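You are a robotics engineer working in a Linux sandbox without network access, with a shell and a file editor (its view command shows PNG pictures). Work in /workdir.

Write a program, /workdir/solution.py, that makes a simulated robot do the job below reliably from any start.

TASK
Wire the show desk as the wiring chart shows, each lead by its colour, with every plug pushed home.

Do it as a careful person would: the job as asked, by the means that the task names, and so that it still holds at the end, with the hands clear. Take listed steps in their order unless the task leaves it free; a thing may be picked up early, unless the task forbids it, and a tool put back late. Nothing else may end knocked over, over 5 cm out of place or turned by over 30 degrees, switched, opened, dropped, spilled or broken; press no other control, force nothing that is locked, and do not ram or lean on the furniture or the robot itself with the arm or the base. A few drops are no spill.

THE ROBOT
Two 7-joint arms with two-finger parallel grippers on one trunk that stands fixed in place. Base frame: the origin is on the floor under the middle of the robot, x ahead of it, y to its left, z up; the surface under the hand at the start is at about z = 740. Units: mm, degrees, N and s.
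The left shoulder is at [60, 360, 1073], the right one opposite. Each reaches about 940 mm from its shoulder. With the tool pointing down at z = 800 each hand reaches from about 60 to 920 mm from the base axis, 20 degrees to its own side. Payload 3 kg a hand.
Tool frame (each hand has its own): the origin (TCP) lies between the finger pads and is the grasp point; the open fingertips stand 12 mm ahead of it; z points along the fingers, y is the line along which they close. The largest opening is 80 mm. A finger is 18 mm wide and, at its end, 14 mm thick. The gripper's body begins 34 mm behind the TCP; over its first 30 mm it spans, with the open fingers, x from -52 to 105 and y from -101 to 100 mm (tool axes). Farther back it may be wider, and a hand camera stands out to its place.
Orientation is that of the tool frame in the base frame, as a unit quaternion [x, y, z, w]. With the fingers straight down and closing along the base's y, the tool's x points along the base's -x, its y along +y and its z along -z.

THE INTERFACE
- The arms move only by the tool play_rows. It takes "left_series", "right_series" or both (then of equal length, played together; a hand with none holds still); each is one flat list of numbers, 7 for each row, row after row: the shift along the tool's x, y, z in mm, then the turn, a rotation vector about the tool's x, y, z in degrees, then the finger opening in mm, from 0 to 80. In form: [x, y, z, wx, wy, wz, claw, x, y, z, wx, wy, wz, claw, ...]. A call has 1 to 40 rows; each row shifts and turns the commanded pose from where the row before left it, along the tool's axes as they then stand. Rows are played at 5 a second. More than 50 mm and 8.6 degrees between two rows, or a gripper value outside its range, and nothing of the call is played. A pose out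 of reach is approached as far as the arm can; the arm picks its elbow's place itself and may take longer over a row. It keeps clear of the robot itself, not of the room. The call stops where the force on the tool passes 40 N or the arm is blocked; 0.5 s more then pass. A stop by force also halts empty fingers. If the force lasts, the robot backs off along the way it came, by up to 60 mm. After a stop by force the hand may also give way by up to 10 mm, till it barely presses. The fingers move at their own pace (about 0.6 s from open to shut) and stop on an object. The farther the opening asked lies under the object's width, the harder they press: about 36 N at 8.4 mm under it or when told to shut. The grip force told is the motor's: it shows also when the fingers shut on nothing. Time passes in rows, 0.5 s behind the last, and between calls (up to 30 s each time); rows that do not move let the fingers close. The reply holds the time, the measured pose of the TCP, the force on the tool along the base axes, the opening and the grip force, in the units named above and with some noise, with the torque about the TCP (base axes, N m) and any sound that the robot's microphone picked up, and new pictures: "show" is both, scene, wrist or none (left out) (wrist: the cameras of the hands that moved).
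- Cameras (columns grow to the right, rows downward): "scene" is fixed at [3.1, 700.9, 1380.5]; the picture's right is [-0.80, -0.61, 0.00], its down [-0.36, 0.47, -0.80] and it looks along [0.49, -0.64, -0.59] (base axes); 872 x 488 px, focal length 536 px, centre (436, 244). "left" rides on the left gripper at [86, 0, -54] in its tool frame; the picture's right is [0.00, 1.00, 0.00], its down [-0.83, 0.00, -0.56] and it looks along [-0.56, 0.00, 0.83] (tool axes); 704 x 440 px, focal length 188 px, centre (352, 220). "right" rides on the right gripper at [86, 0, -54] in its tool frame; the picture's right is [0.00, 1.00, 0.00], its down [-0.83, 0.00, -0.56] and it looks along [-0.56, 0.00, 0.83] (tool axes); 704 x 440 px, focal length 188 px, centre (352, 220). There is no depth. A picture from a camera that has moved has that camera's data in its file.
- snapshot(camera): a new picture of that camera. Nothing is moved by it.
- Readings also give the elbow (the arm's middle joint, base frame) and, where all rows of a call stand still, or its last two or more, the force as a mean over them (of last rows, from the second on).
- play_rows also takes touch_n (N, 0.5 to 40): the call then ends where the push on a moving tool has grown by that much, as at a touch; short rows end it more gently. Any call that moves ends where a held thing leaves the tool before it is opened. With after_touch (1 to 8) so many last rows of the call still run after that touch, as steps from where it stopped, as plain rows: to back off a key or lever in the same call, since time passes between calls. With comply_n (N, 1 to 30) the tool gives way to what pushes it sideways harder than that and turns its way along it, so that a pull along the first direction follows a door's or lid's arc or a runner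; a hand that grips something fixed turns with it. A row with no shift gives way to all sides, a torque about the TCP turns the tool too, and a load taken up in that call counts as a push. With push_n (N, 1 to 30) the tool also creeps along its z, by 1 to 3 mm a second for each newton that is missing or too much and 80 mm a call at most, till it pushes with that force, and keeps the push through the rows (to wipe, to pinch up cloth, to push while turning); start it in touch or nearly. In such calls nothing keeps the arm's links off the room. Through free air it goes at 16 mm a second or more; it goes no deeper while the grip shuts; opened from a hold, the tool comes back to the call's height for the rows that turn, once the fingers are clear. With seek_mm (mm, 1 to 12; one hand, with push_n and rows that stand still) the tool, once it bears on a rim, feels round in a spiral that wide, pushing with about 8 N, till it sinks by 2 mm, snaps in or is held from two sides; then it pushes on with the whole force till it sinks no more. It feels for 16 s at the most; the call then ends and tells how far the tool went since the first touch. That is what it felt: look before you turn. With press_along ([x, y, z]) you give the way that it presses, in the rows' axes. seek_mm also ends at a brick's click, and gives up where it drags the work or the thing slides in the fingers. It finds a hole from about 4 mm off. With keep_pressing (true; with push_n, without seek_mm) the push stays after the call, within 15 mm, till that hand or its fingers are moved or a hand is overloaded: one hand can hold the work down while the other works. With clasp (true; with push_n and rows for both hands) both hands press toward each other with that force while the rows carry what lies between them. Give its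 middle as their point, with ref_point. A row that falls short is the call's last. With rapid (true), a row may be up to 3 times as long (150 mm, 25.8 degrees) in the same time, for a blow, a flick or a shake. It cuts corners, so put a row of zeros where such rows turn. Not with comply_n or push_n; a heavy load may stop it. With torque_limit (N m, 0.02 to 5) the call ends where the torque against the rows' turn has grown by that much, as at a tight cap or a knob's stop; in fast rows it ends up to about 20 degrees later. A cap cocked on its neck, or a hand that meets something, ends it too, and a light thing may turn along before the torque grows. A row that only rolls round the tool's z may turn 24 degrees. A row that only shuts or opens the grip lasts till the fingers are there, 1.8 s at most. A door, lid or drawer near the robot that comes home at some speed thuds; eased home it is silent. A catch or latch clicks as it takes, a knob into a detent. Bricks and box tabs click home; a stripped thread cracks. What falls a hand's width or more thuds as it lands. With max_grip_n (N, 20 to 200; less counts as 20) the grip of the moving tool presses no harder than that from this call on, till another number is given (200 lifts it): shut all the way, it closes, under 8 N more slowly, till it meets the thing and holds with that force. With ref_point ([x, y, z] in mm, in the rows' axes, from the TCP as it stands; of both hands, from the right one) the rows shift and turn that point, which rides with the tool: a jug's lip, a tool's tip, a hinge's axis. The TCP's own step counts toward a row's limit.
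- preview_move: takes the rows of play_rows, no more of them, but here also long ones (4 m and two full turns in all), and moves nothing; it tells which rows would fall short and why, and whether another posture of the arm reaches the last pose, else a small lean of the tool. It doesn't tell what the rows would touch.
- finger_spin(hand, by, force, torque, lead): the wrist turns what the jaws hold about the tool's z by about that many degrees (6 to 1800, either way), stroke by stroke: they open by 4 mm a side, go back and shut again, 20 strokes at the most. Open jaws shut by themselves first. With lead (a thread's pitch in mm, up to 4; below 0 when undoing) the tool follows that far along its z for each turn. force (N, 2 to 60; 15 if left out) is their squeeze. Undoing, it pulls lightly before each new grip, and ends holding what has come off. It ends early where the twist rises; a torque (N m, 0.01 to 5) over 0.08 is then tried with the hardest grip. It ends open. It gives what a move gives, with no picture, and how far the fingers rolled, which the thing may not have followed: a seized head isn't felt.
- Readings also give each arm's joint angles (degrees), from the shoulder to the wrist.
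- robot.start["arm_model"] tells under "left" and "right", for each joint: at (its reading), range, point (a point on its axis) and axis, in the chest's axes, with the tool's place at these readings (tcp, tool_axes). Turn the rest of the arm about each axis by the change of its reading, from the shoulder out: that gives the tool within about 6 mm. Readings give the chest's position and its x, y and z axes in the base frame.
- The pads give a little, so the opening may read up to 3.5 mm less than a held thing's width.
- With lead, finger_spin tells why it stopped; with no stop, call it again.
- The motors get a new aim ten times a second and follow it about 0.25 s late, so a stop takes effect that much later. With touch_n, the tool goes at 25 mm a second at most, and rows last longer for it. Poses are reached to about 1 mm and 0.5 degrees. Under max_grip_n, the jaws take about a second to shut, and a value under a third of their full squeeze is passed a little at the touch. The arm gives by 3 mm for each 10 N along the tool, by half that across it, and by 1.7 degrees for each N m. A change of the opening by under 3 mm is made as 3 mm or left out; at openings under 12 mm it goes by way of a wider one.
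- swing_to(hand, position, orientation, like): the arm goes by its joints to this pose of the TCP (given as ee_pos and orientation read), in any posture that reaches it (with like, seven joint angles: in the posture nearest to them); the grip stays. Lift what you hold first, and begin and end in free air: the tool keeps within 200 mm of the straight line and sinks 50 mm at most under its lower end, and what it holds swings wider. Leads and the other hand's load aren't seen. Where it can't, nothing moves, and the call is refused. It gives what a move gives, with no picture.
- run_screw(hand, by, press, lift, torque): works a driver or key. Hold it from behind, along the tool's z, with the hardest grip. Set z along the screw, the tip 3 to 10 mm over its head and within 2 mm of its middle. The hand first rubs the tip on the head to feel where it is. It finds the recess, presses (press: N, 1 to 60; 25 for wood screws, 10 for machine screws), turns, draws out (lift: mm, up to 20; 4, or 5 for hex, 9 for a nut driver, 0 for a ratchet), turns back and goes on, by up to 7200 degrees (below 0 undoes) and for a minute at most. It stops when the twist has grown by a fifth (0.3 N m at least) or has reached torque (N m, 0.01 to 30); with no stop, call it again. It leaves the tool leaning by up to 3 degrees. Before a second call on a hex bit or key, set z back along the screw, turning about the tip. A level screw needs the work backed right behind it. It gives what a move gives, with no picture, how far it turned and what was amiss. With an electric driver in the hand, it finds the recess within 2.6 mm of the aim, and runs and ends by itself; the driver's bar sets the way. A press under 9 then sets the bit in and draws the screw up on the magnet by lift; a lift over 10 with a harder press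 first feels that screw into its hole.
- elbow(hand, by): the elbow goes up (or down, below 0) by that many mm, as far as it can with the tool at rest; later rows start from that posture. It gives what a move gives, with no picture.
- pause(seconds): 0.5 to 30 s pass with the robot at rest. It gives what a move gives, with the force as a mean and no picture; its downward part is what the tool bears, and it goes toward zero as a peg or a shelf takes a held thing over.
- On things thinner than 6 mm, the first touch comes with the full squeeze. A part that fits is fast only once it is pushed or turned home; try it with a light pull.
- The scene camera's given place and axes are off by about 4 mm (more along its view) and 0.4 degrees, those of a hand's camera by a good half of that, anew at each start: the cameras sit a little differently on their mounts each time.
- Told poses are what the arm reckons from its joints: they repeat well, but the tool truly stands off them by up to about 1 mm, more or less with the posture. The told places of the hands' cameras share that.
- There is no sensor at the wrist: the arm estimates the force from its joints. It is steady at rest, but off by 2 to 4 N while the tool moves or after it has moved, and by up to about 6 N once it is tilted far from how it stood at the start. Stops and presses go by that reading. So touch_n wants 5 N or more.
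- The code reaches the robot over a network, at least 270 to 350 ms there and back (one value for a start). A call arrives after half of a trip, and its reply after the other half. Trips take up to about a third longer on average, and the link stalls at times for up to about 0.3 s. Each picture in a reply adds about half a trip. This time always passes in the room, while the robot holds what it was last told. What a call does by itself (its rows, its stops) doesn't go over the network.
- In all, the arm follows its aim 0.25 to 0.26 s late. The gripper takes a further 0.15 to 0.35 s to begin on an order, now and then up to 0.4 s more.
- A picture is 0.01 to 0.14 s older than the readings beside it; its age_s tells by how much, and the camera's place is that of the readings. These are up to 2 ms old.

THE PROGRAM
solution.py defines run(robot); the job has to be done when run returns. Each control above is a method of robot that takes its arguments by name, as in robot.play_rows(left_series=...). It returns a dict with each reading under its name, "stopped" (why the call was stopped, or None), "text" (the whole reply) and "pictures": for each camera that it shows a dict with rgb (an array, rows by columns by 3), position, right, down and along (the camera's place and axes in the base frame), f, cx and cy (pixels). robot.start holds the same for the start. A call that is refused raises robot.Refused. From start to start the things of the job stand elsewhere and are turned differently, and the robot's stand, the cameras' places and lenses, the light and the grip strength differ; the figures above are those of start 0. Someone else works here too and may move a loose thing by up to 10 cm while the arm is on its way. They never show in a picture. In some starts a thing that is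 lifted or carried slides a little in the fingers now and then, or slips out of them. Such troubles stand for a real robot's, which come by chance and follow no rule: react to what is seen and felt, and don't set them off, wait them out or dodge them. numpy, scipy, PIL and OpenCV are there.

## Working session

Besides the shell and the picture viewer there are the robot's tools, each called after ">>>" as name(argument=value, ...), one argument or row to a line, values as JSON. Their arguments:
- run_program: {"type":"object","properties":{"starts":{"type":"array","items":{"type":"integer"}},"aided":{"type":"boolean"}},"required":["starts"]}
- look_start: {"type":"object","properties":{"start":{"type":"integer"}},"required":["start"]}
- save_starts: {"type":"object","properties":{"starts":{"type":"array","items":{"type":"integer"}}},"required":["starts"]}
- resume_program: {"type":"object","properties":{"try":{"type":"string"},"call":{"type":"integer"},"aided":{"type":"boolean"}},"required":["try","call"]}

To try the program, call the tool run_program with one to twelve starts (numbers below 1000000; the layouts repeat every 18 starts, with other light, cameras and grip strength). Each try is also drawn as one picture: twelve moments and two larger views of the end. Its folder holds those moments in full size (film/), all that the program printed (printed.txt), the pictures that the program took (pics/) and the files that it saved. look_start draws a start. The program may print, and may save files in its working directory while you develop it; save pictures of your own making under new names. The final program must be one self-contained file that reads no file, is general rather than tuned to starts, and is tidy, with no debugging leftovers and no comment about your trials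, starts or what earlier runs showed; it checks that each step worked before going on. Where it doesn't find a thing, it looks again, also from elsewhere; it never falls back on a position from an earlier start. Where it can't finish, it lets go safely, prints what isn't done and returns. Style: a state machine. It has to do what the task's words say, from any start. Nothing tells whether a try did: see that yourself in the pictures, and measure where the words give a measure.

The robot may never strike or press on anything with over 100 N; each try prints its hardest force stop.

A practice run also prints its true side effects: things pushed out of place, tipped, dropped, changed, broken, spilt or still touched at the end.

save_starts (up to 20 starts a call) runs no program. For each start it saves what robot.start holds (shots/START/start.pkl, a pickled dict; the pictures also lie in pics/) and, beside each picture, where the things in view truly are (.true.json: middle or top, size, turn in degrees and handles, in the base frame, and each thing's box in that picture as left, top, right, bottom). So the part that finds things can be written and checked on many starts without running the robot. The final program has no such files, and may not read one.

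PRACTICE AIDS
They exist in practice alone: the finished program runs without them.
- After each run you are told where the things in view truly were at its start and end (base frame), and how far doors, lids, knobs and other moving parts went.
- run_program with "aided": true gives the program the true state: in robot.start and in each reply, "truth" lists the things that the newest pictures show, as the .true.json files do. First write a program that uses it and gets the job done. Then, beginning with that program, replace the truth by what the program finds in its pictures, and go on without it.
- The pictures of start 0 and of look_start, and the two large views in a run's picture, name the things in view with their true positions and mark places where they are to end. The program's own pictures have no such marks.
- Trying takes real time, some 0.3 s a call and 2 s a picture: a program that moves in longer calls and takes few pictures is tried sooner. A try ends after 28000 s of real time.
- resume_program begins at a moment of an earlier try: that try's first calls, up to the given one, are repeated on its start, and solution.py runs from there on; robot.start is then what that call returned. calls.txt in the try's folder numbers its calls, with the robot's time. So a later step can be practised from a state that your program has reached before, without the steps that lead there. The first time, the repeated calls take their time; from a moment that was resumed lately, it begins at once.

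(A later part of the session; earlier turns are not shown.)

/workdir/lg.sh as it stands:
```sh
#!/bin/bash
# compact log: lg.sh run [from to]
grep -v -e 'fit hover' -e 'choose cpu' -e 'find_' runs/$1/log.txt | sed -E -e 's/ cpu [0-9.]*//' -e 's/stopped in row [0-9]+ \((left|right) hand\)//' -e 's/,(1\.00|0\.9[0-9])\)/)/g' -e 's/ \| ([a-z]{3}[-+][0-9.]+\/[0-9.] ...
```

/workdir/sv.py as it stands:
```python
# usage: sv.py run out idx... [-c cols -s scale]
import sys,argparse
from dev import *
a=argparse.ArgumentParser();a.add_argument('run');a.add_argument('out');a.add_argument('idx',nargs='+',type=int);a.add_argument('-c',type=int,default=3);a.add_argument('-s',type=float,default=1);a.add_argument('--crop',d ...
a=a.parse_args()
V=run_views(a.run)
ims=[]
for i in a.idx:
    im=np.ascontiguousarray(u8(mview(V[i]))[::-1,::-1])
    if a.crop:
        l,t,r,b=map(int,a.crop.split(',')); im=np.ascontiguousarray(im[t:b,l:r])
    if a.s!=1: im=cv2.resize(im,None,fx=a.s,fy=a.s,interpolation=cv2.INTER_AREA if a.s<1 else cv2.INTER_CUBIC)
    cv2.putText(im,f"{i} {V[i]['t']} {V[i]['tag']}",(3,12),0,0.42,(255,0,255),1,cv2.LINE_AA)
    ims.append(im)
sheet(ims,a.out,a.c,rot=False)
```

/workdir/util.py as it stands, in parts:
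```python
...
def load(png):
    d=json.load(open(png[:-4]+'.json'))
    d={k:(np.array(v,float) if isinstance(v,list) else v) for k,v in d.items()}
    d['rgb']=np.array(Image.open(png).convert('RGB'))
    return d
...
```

View /workdir/v/a.png

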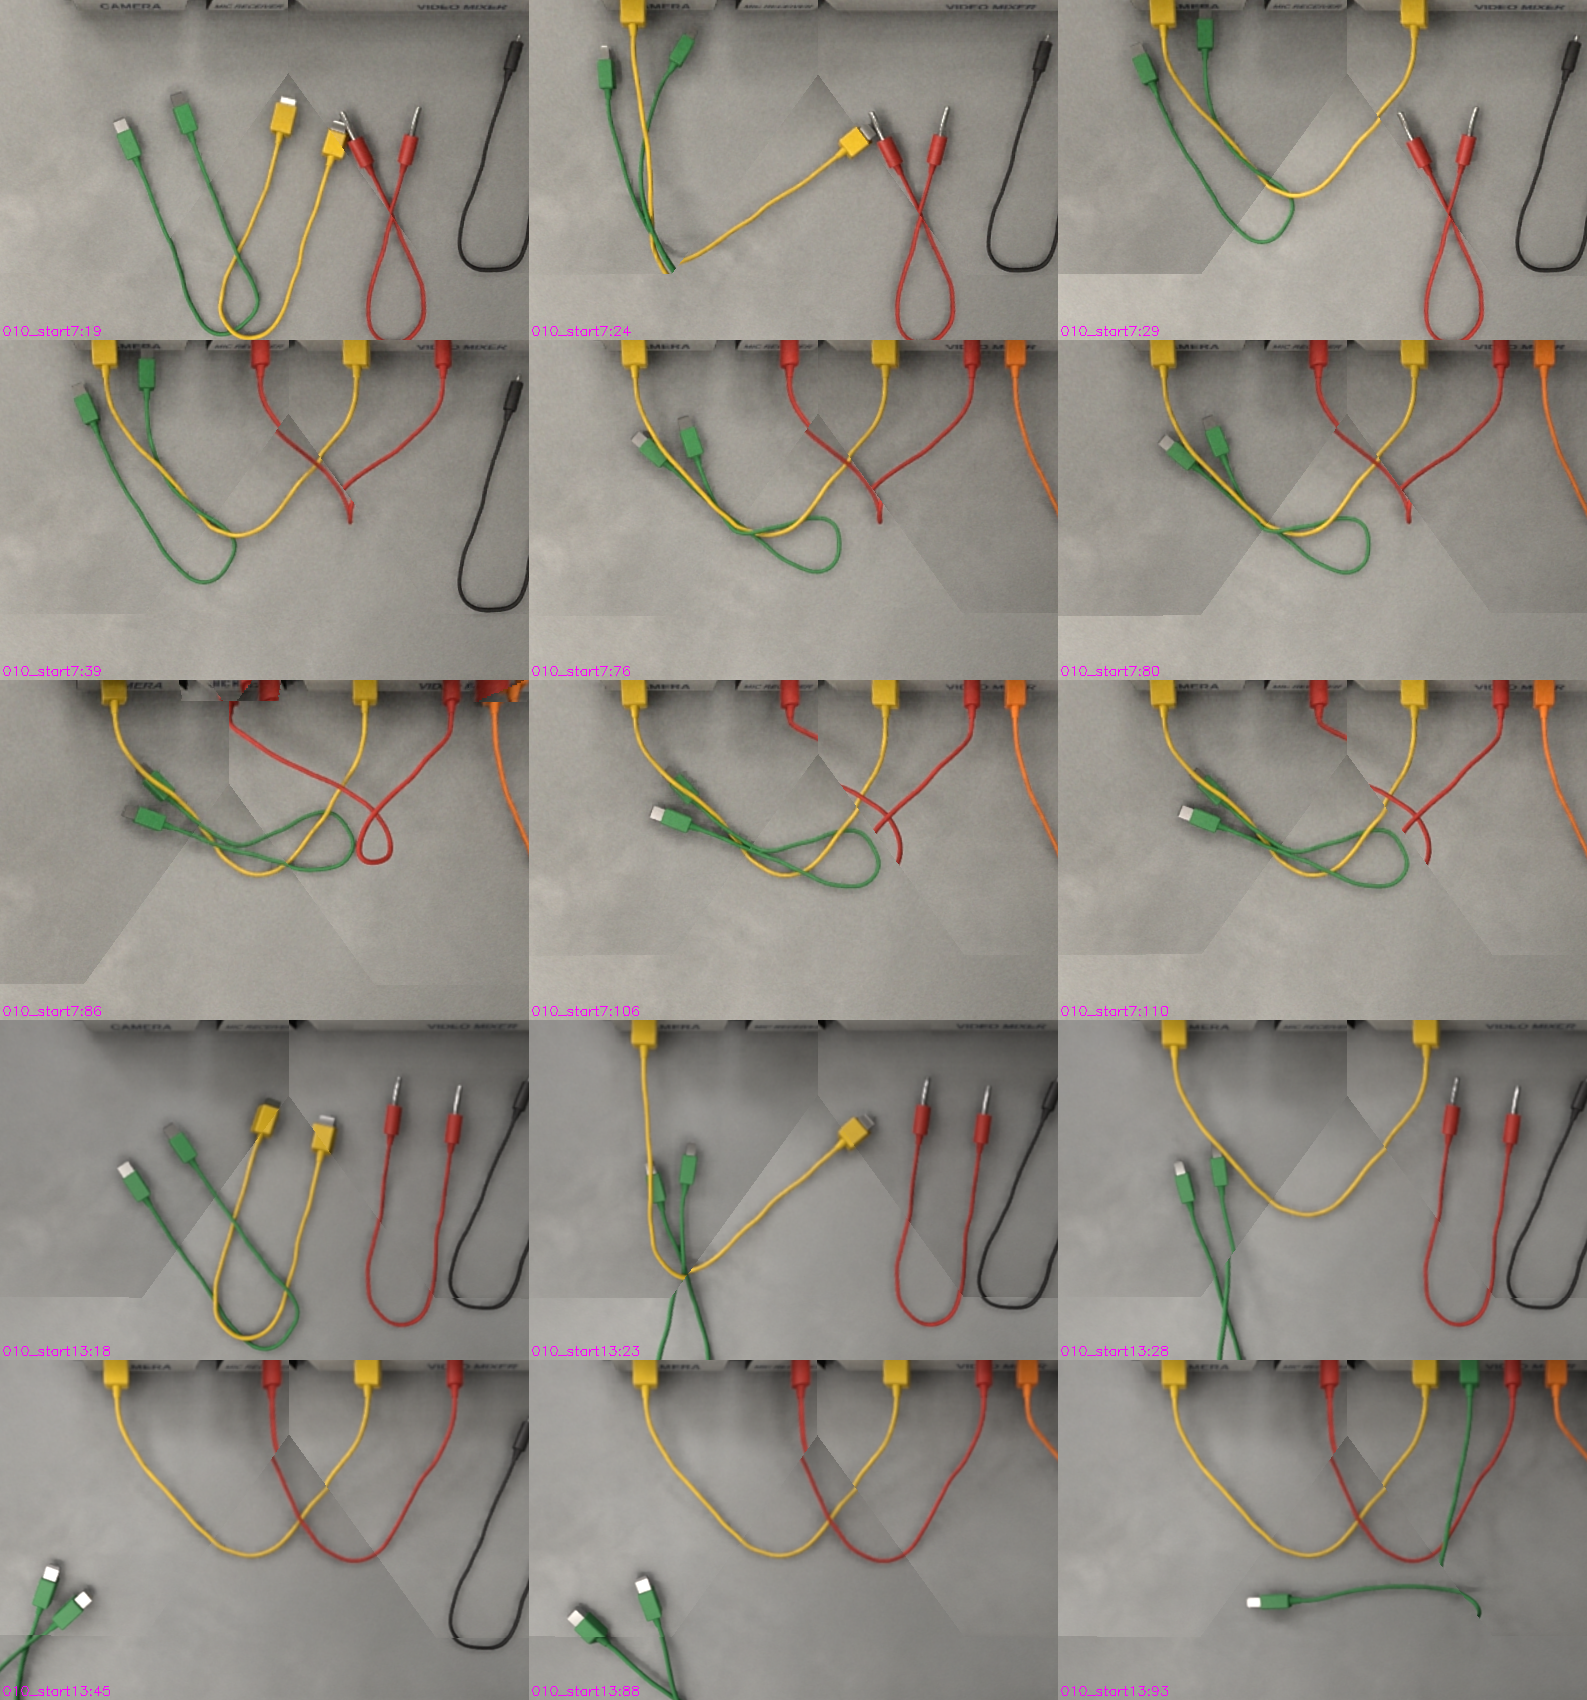

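```bash
cd /workdir && cat > t_tugs.py <<'E'
import re,glob,sys
for run in sorted(glob.glob(f'runs/{sys.argv[1]}_*')):
    L=open(run+'/log.txt').read().split('\n'); pos={}; sv={}
    for k,l in enumerate(L):
        m=re.match(r'[0-9.]+ survey v(\d+) ',l)
        if m:
            for n,v in re.findall(r'([A-Z][md])(\(.*?\)|=|\?)',l.split('|')[0]): pos[n]=v; sv[n]=m.group(1)
        m=re.match(r'([0-9.]+) choose (\w\w) try(\d+) at \[(.*?)\] yaw (\S+) tilt (\S+).* cost (\S+) TUG to \[(.*?)\]',l)
        if m:
            n=m.group(2); nxt=[x for x in L[k+1:] if ' survey v' in x and '-> choose' in x and n in x.split('|')[0]][:1]; ch=[x for x in L[k+1:] if re.match(r'[0-9.]+ choose \w\w try',x)][:1]
            after=re.search(n+r'(\(.*?\)|=|\?)',nxt[0]).group(1) if nxt else ''
            g=[x for x in L[k+1:] if ' tug tcp' in x][0].split('gap')[1].split()[0]
            f=lambda s:','.join(str(round(float(x))) for x in s.split()[:2])
            st=re.search(n+r':(\S+)',ch[0].split('|')[1]) if ch else None
            print(run[9:],f'v{sv[n]}',n,pos[n][:-6]+')',f'{f(m.group(4))}>{f(m.group(8))} y{m.group(5)} t{m.group(6)} c{m.group(7)} g{g}','->',after[:-6]+')',st.group(1) if st else 'ok')
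E
python3 t_tugs.py 010; for r in runs/010_*; do echo -n "$r $(grep -c ' pick tcp' $r/log.txt)/$(grep -c ' tug tcp' $r/log.txt)  "; done
```

```text
start0 v37 Gm (-86,340,6.8,25) -226,343>-269,308 y-47 t-25 c0.92 g2.0 -> (-112,306,7.1,6) ok
start0 v81 Rd (-81,112,7.6,-6) -125,116>-205,121 y-14 t8 c0.23 g2.4 -> (-148,120,8.0,-0) ok
start1 v56 Kd (-37,-76,7.1,25) -185,-110>-228,-9 y1 t8 c0.63 g2.9 -> (-86,-77,6.6,-15) 0.1
start1 v77 Gm (-26,334,7.1,-22) -96,376>-243,404 y-6 t-10 c2.73 g11.7 -> (-26,335,6.9,-23) 0.4
start1 v84 Gm (-27,336,7.2,-22) -87,355>-146,300 y38 t8 c1.78 g25.2 -> (-27,337,7.4,-22) 0.5
start1 v92 Gd (-24,393,6.6,57) -118,285>-250,213 y41 t8 c0.69 g2.9 -> (-124,313,7.0,44) 0.3
start10 v106 Od (-127,-118,6.7,5) -171,-120>-272,-163 y5 t8 c2.66 g2.3 -> (-116,-103,8.2,-8) 0.5
start10 v125 Om (-150,-98,5.5,-3) -192,-90>-262,-50 y-19 t8 c0.21 g2.6 -> (-166,-86,6.6,-29) 0.2
start10 v128 Od (-130,-119,6.5,-9) -194,-111>-273,-102 y-1 t8 c0.39 g3.0 -> (-209,-107,6.7,-4) 0.2
start11 v62 Yd (-94,376,6.3,47) -165,288>-259,172 y47 t-25 c0.61 g2.4 -> (-168,282,6.8,51) ok
start11 v83 Om (-59,-152,6.6,-28) -98,-130>-176,-117 y-28 t8 c2.53 g2.7 -> (-94,-75,6.4,16) 0.5
start12 v46 Rd (-54,117,8.5,0) -147,108>-246,61 y16 t8 c0.42 g2.9 -> (-151,122,8.7,16) X
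start12 v87 Bm (-87,-283,7.2,-86) -107,-193>-212,-160 y-54 t8 c0.49 g2.4 -> (-89,-241,7.0,-48) ok
start13 v42 Gm (-141,344,8.9,8) -185,342>-268,467 y8 t-25 c0.52 g2.9 -> (-239,434,8.5,-48) X
start13 v85 Gm (-239,434,8.9,-48) -267,468>-267,358 y-56 t-25 c3.01 g2.6 -> (-231,383,7.1,19) 0.1
start13 v97 Gd (-230,285,9.2,95) -224,231>-278,217 y-77 t8 c0.36 g2.6 -> (-280,257,6.4,111) 0.4
start13 v104 Gd (-279,255,6.5,112) -247,190>-278,144 y-52 t8 c0.75 g2.6 -> (-291,210,6.6,123) X
start13 v107 Gd (-291,210,6.6,123) -255,158>-278,108 y-41 t8 c0.85 g2.9 -> (-298,163,6.6,132) X
start13 v110 Gd (-298,163,6.6,132) -246,112>-275,5 y-40 t8 c0.88 g3.1 -> (-294,81,6.6,154) X
start13 v113 Gd (-294,81,6.6,154) -247,56>-280,-49 y-10 t8 c0.84 g2.4 -> (-309,-11,7.7,-171) 0.8
start13 v120 Gd (-310,-6,7.6,-164) -268,6>-276,85 y24 t-25 c1.00 g2.9 -> (-302,57,6.8,-166) 0.7
start14 v32 Rd (-79,130,8.7,-58) -201,228>-261,176 y-10 t8 c0.63 g3.0 -> (-106,145,8.0,-51) 0.4
start14 v45 Gd (-88,329,7.2,6) -171,324>-277,354 y6 t8 c0.39 g3.0 -> (-174,359,7.3,10) ok
start16 v23 Kd (-55,-42,6.4,19) -96,-55>-173,-78 y27 t8 c0.21 g2.7 -> (-87,-93,6.6,-3) ok
start16 v59 Gm (-148,326,7.0,-2) -202,322>-279,342 y6 t8 c0.27 g3.1 -> (-125,301,5.6,15) ok
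start16 v90 Od (-88,-228,6.3,-37) -204,-46>-189,63 y16 t8 c0.97 g2.9 -> (-163,-156,8.3,-73) 0.3
start17 v43 Yd (-126,195,7.5,-19) -207,208>-276,122 y13 t8 c0.76 g3.1 -> (-241,209,6.8,83) ok
start7 v67 Km (-28,-9,6.7,-129) -191,-169>-163,-275 y-56 t8 c2.44 g2.7 -> (-75,-60,7.3,56) X
start7 v73 Gm (-26,358,7.9,-0) -70,360>-134,312 y-0 t8 c1.07 g2.7 -> (-93,343,8.1,19) X
start7 v80 Gd (-106,380,7.9,51) -218,207>-160,152 y-65 t8 c2.19 g3.0 -> (-129,356,8.7,70) 0.3
start7 v96 Gm (-134,344,7.0,67) -150,303>-259,286 y75 t-10 c2.58 g12.3 -> (-156,278,4.3,69) 0.3
start7 v110 Gm (-147,304,8.3,62) -171,155>-222,135 y2 t8 c1.18 g2.7 -> (-157,325,7.4,56) X
start7 v113 Gd (-132,333,7.9,69) -174,188>-196,111 y-87 t8 c0.98 g3.0 -> (-203,292,7.9,78) X
start7 v116 Gd (-203,292,7.9,78) -215,249>-268,236 y70 t-10 c0.29 g3.0 -> (-188,273,8.6,103) 0.3
start7 v124 Gm (-286,306,5.5,132) -251,265>-278,190 y-40 t-10 c0.81 g3.0 -> (-304,235,5.9,142) X
start7 v127 Gm (-304,235,5.9,142) -269,208>-280,129 y-38 t-10 c0.89 g2.7 -> (-217,101,8.0,172) X
start7 v133 Km (-75,-60,7.6,56) -112,-112>-184,-77 y48 t8 c0.84 g3.0 -> (-128,-58,7.1,33) ok
start7 v144 Gm (-217,101,8.0,172) -174,93>-222,235 y-8 t-10 c0.73 g2.7 -> (-284,239,6.8,-169) X
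start7 v147 Gm (-284,239,6.8,-169) -241,248>-275,143 y19 t-10 c0.84 g2.7 -> (-305,177,6.6,147) X
start7 v150 Gm (-305,177,6.6,147) -268,153>-272,73 y-33 t8 c0.96 g3.0 -> (-298,106,7.1,156) X
start7 v153 Gm (-298,106,7.1,156) -258,88>-268,198 y-16 t8 c1.04 g2.7 -> (-278,154,7.0,-100) ok
start7 v164 Gm (-280,154,7.0,-101) -204,208>-268,344 y-9 t-25 c0.56 g2.7 -> (-300,252,6.6,-72) ok
start8 v88 Rm (-98,43,8.5,-48) -128,75>-174,44 y-48 t8 c0.15 g3.1 -> (-38,58,8.5,-32) X
start8 v91 Rm (-38,58,8.5,-32) -175,146>-253,163 y-24 t8 c0.56 g3.1 -> (-94,115,8.6,-26) X
start8 v94 Rm (-94,115,8.6,-26) -209,182>-278,142 y-26 t8 c0.95 g3.1 -> (-136,129,8.5,-23) 0.4
start9 v57 Gm (-116,242,7.7,-42) -149,272>-184,273 y-42 t8 c0.32 g1.9 -> (-134,246,7.8,-45) ok
runs/010_start0 13/2  runs/010_start1 13/4  runs/010_start10 15/3  runs/010_start11 14/2  runs/010_start12 12/2  runs/010_start13 17/8  runs/010_start14 13/2  runs/010_start16 17/3  runs/010_start17 13/1  runs/010_start7 17/15  runs/010_start8 12/3  runs/010_start9 12/1  
```

```bash
cd /workdir && ./lg.sh 010_start13 278 304; ./lg.sh 010_start13 683 790; ./lg.sh 010_start13 930 1100; ls runs/010_start13; python3 -c "
import pickle
d=pickle.load(open('shots/0/start.pkl','rb'))
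for h in ('left','right'): print([j['range'] for j in d['arm_model'][h]['joints']] if 'joints' in d['arm_model'][h] else d['arm_model'][h])"; python3 sv.py 010_start13 v/a.png 41 91 92 96 100 119 126 127 -c 4 -s 2 --crop 260,60,450,280
```

```text
278.9 survey v38 Ym= Yd= Gm(-140,344,9.0,8) Gd(-156,377,8.2,15) Rm= Rd=
278.9 choose Gm try1 at [-139.7 343.9 18.5] yaw 8 tilt 8 gap 22 cost 0.68 | Gm:0.7 Gd:X Bm:0.3
289.1 pick tcp [-139.6 344.1 19. ] yaw 7.7 tilt 7.9 gap 13.2
303.7 survey v42 Ym= Yd= Gm(-141,344,8.9,8) Gd(-156,377,8.2,15) Rm= Rd=
303.7 choose Gm try2 at [-185. 341.5 15.9] yaw 8 tilt -25 gap 12 cost 0.52 TUG to [-267.5 466.7 22.9] | Gm:X Gd:X Bm:0.3 -> tug
683.6 survey v88 Ym= Yd= Gm(-231,383,7.1,19) Gd(-257,440,7.3,50) Rm= Rd=
683.6 choose Gm try4 at [-233.7 382.2 13.2] yaw 19 tilt -0 gap 25 cost 0.15 | Gm:0.1 Gd:X
695.4 pick tcp [-233.9 382.9 12.8] yaw 19.4 tilt -0.0 gap 15.4
 fit hand [ 0.7 -0. -0.2] [-0.1 1.9 0.3] m 0.99 v 92
 ! 712.2 [-15.9 89.9 37.9] F [-4.3, 0.1, 0.1] gap 15.4 ['the left : [8.1, -0.1, 0.6]', 'heard: snap', ': sank; ']
712.2 push tcp [-15.9 89.9 37.9] yaw -0.0 tilt -0.2 gap 15.4 standoff -1.7
727.9 survey v93 Ym= Yd= Gm= Gd(-230,285,8.8,92) Rm= Rd=
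727.9 choose Gd try1 at [-230.3 282.3 14.9] yaw 92 tilt 8 gap 25 cost 0.00
739.9 pick tcp [-230.1 282.2 15.5] yaw -268.2 tilt 8.1 gap 13.2
756.5 survey v97 Ym= Yd= Gm= Gd(-230,285,9.2,95) Rm= Rd=
756.5 choose Gd try2 at [-224.5 231.3 14.3] yaw -77 tilt 8 gap 12 cost 0.36 TUG to [-277.5 216.7 21.3] -> tug
771.6 tug tcp [-277.1 216.7 15.8] yaw -122.9 tilt 8.1 gap 2.6
787.2 survey v100 Ym= Yd= Gm= Gd(-280,257,6.4,111) Rm= Rd=
787.2 choose Gd try3 at [-279.2 254.7 14.3] yaw 87 tilt 8 gap 35 cost 0.40 | Gd:0.4
933.4 tug tcp [-280.7 -48.2 16.5] yaw -77.7 tilt 8.2 gap 2.4
949.8 survey v116 Ym= Yd= Gm= Gd(-309,-11,7.7,-171) Rm= Rd=
949.8 choose Gd try8 at [-306. -10.8 18.5] yaw -141 tilt 8 gap 38 cost 0.80 | Gd:0.8
962.0 pick tcp [-306.6 -10.9 18. ] yaw -141.4 tilt 7.9 gap 13.2
978.9 survey v120 Ym= Yd= Gm= Gd(-310,-6,7.6,-164) Rm= Rd=
978.9 choose Gd try9 at [-268.2 5.6 15.9] yaw 24 tilt -25 gap 12 cost 1.00 TUG to [-276.3 85.1 22.9] | Gd:0.6 -> tug
995.5 tug tcp [-276.1 84.6 18.1] yaw 88.3 tilt -24.9 gap 2.9
1012.8 survey v123 Ym= Yd= Gm= Gd(-302,57,6.8,-166) Rm= Rd=
1012.8 choose Gd try10 at [-299. 57.9 18.5] yaw -142 tilt 8 gap 35 cost 0.70 | Gd:0.7
1025.2 pick tcp [-298.8 58.2 18.8] yaw -142.1 tilt 7.8 gap 15.1
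 fit hand [0.6 0.2 0.4] [-0.4 -3.5 -0. ] m 0.99 v 127
 ! 1042.5 [-16.3 338.9 44.2] F [-2.1, -1.0, 0.8] gap 15.1 ['the left : [10.1, 0.0, 0.7]', 'heard: snap', ': sank; ']
1042.5 push tcp [-16.3 338.9 44.2] yaw 0.1 tilt 3.1 gap 15.1 standoff -0.6
1057.8 survey v128 Ym= Yd= Gm= Gd= Rm= Rd=
1073.2 survey v131 Om= Od= Km= Kd= Bm= Bd=
1076.5 finish -> None
END []
calls.txt
film
film.png
joints.txt
log.txt
pics
printed.txt
solution.py
views.jsonl
{'at': [0.37, -13.99, 4.35, 135.35, 1.24, 58.61, 3.96], 'range': [[-164.0, 164.0], [-99.0, 99.0], [-164.0, 164.0], [6.0, 174.0], [-164.0, 164.0], [-33.0, 179.0], [-209.0, 119.0]], 'point': [[60.0, 360.0, 0.0], [60.0, 360.0, 0.0], [-16.4, 360.5, 306.6], [63.4, 353.7, 326.5], [433.2, 326.4, 196.9], [433.2, 326.4, 196.9], [520.9, 320.3, 89.9]], 'axis': [[0.0, 0.0, -1.0], [0.0065, 1.0, 0.0], [0.2417, -0.0016, -0.9704], [0.08, 0.9966, 0.0183], [-0.8516, 0.0588, 0.5209], [0.0688, 0.9976, -0.0001], [0.0001, 0.0001, 1.0]], 'slides': [False, False, False, False, False, False, False], 'tcp': [520.9, 320.3, -10.1], 'tool_axes': [[-1.0, -0.0003, 0.0001], [-0.0003, 1.0, -0.0001], [-0.0001, -0.0001, -1.0]]}
{'at': [19.96, -4.04, 4.77, 122.15, 0.37, 61.85, 24.55], 'range': [[-164.0, 164.0], [-99.0, 99.0], [-164.0, 164.0], [6.0, 174.0], [-164.0, 164.0], [-33.0, 179.0], [-209.0, 119.0]], 'point': [[60.0, -360.0, 0.0], [60.0, -360.0, 0.0], [39.1, -367.6, 315.2], [113.8, -333.2, 321.0], [457.0, -175.8, 212.7], [457.0, -175.8, 212.7], [537.1, -139.3, 105.8]], 'axis': [[0.0, 0.0, 1.0], [-0.3414, 0.9399, 0.0], [-0.0662, -0.024, 0.9975], [-0.4182, 0.9084, -0.0059], [0.8022, 0.3663, -0.4715], [-0.4154, 0.9096, -0.0002], [0.0004, 0.0, -1.0]], 'slides': [False, False, False, False, False, False, False], 'tcp': [537.2, -139.3, 5.8], 'tool_axes': [[-1.0, 0.0, -0.0004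], [0.0, 1.0, 0.0], [0.0004, 0.0, -1.0]]}
```

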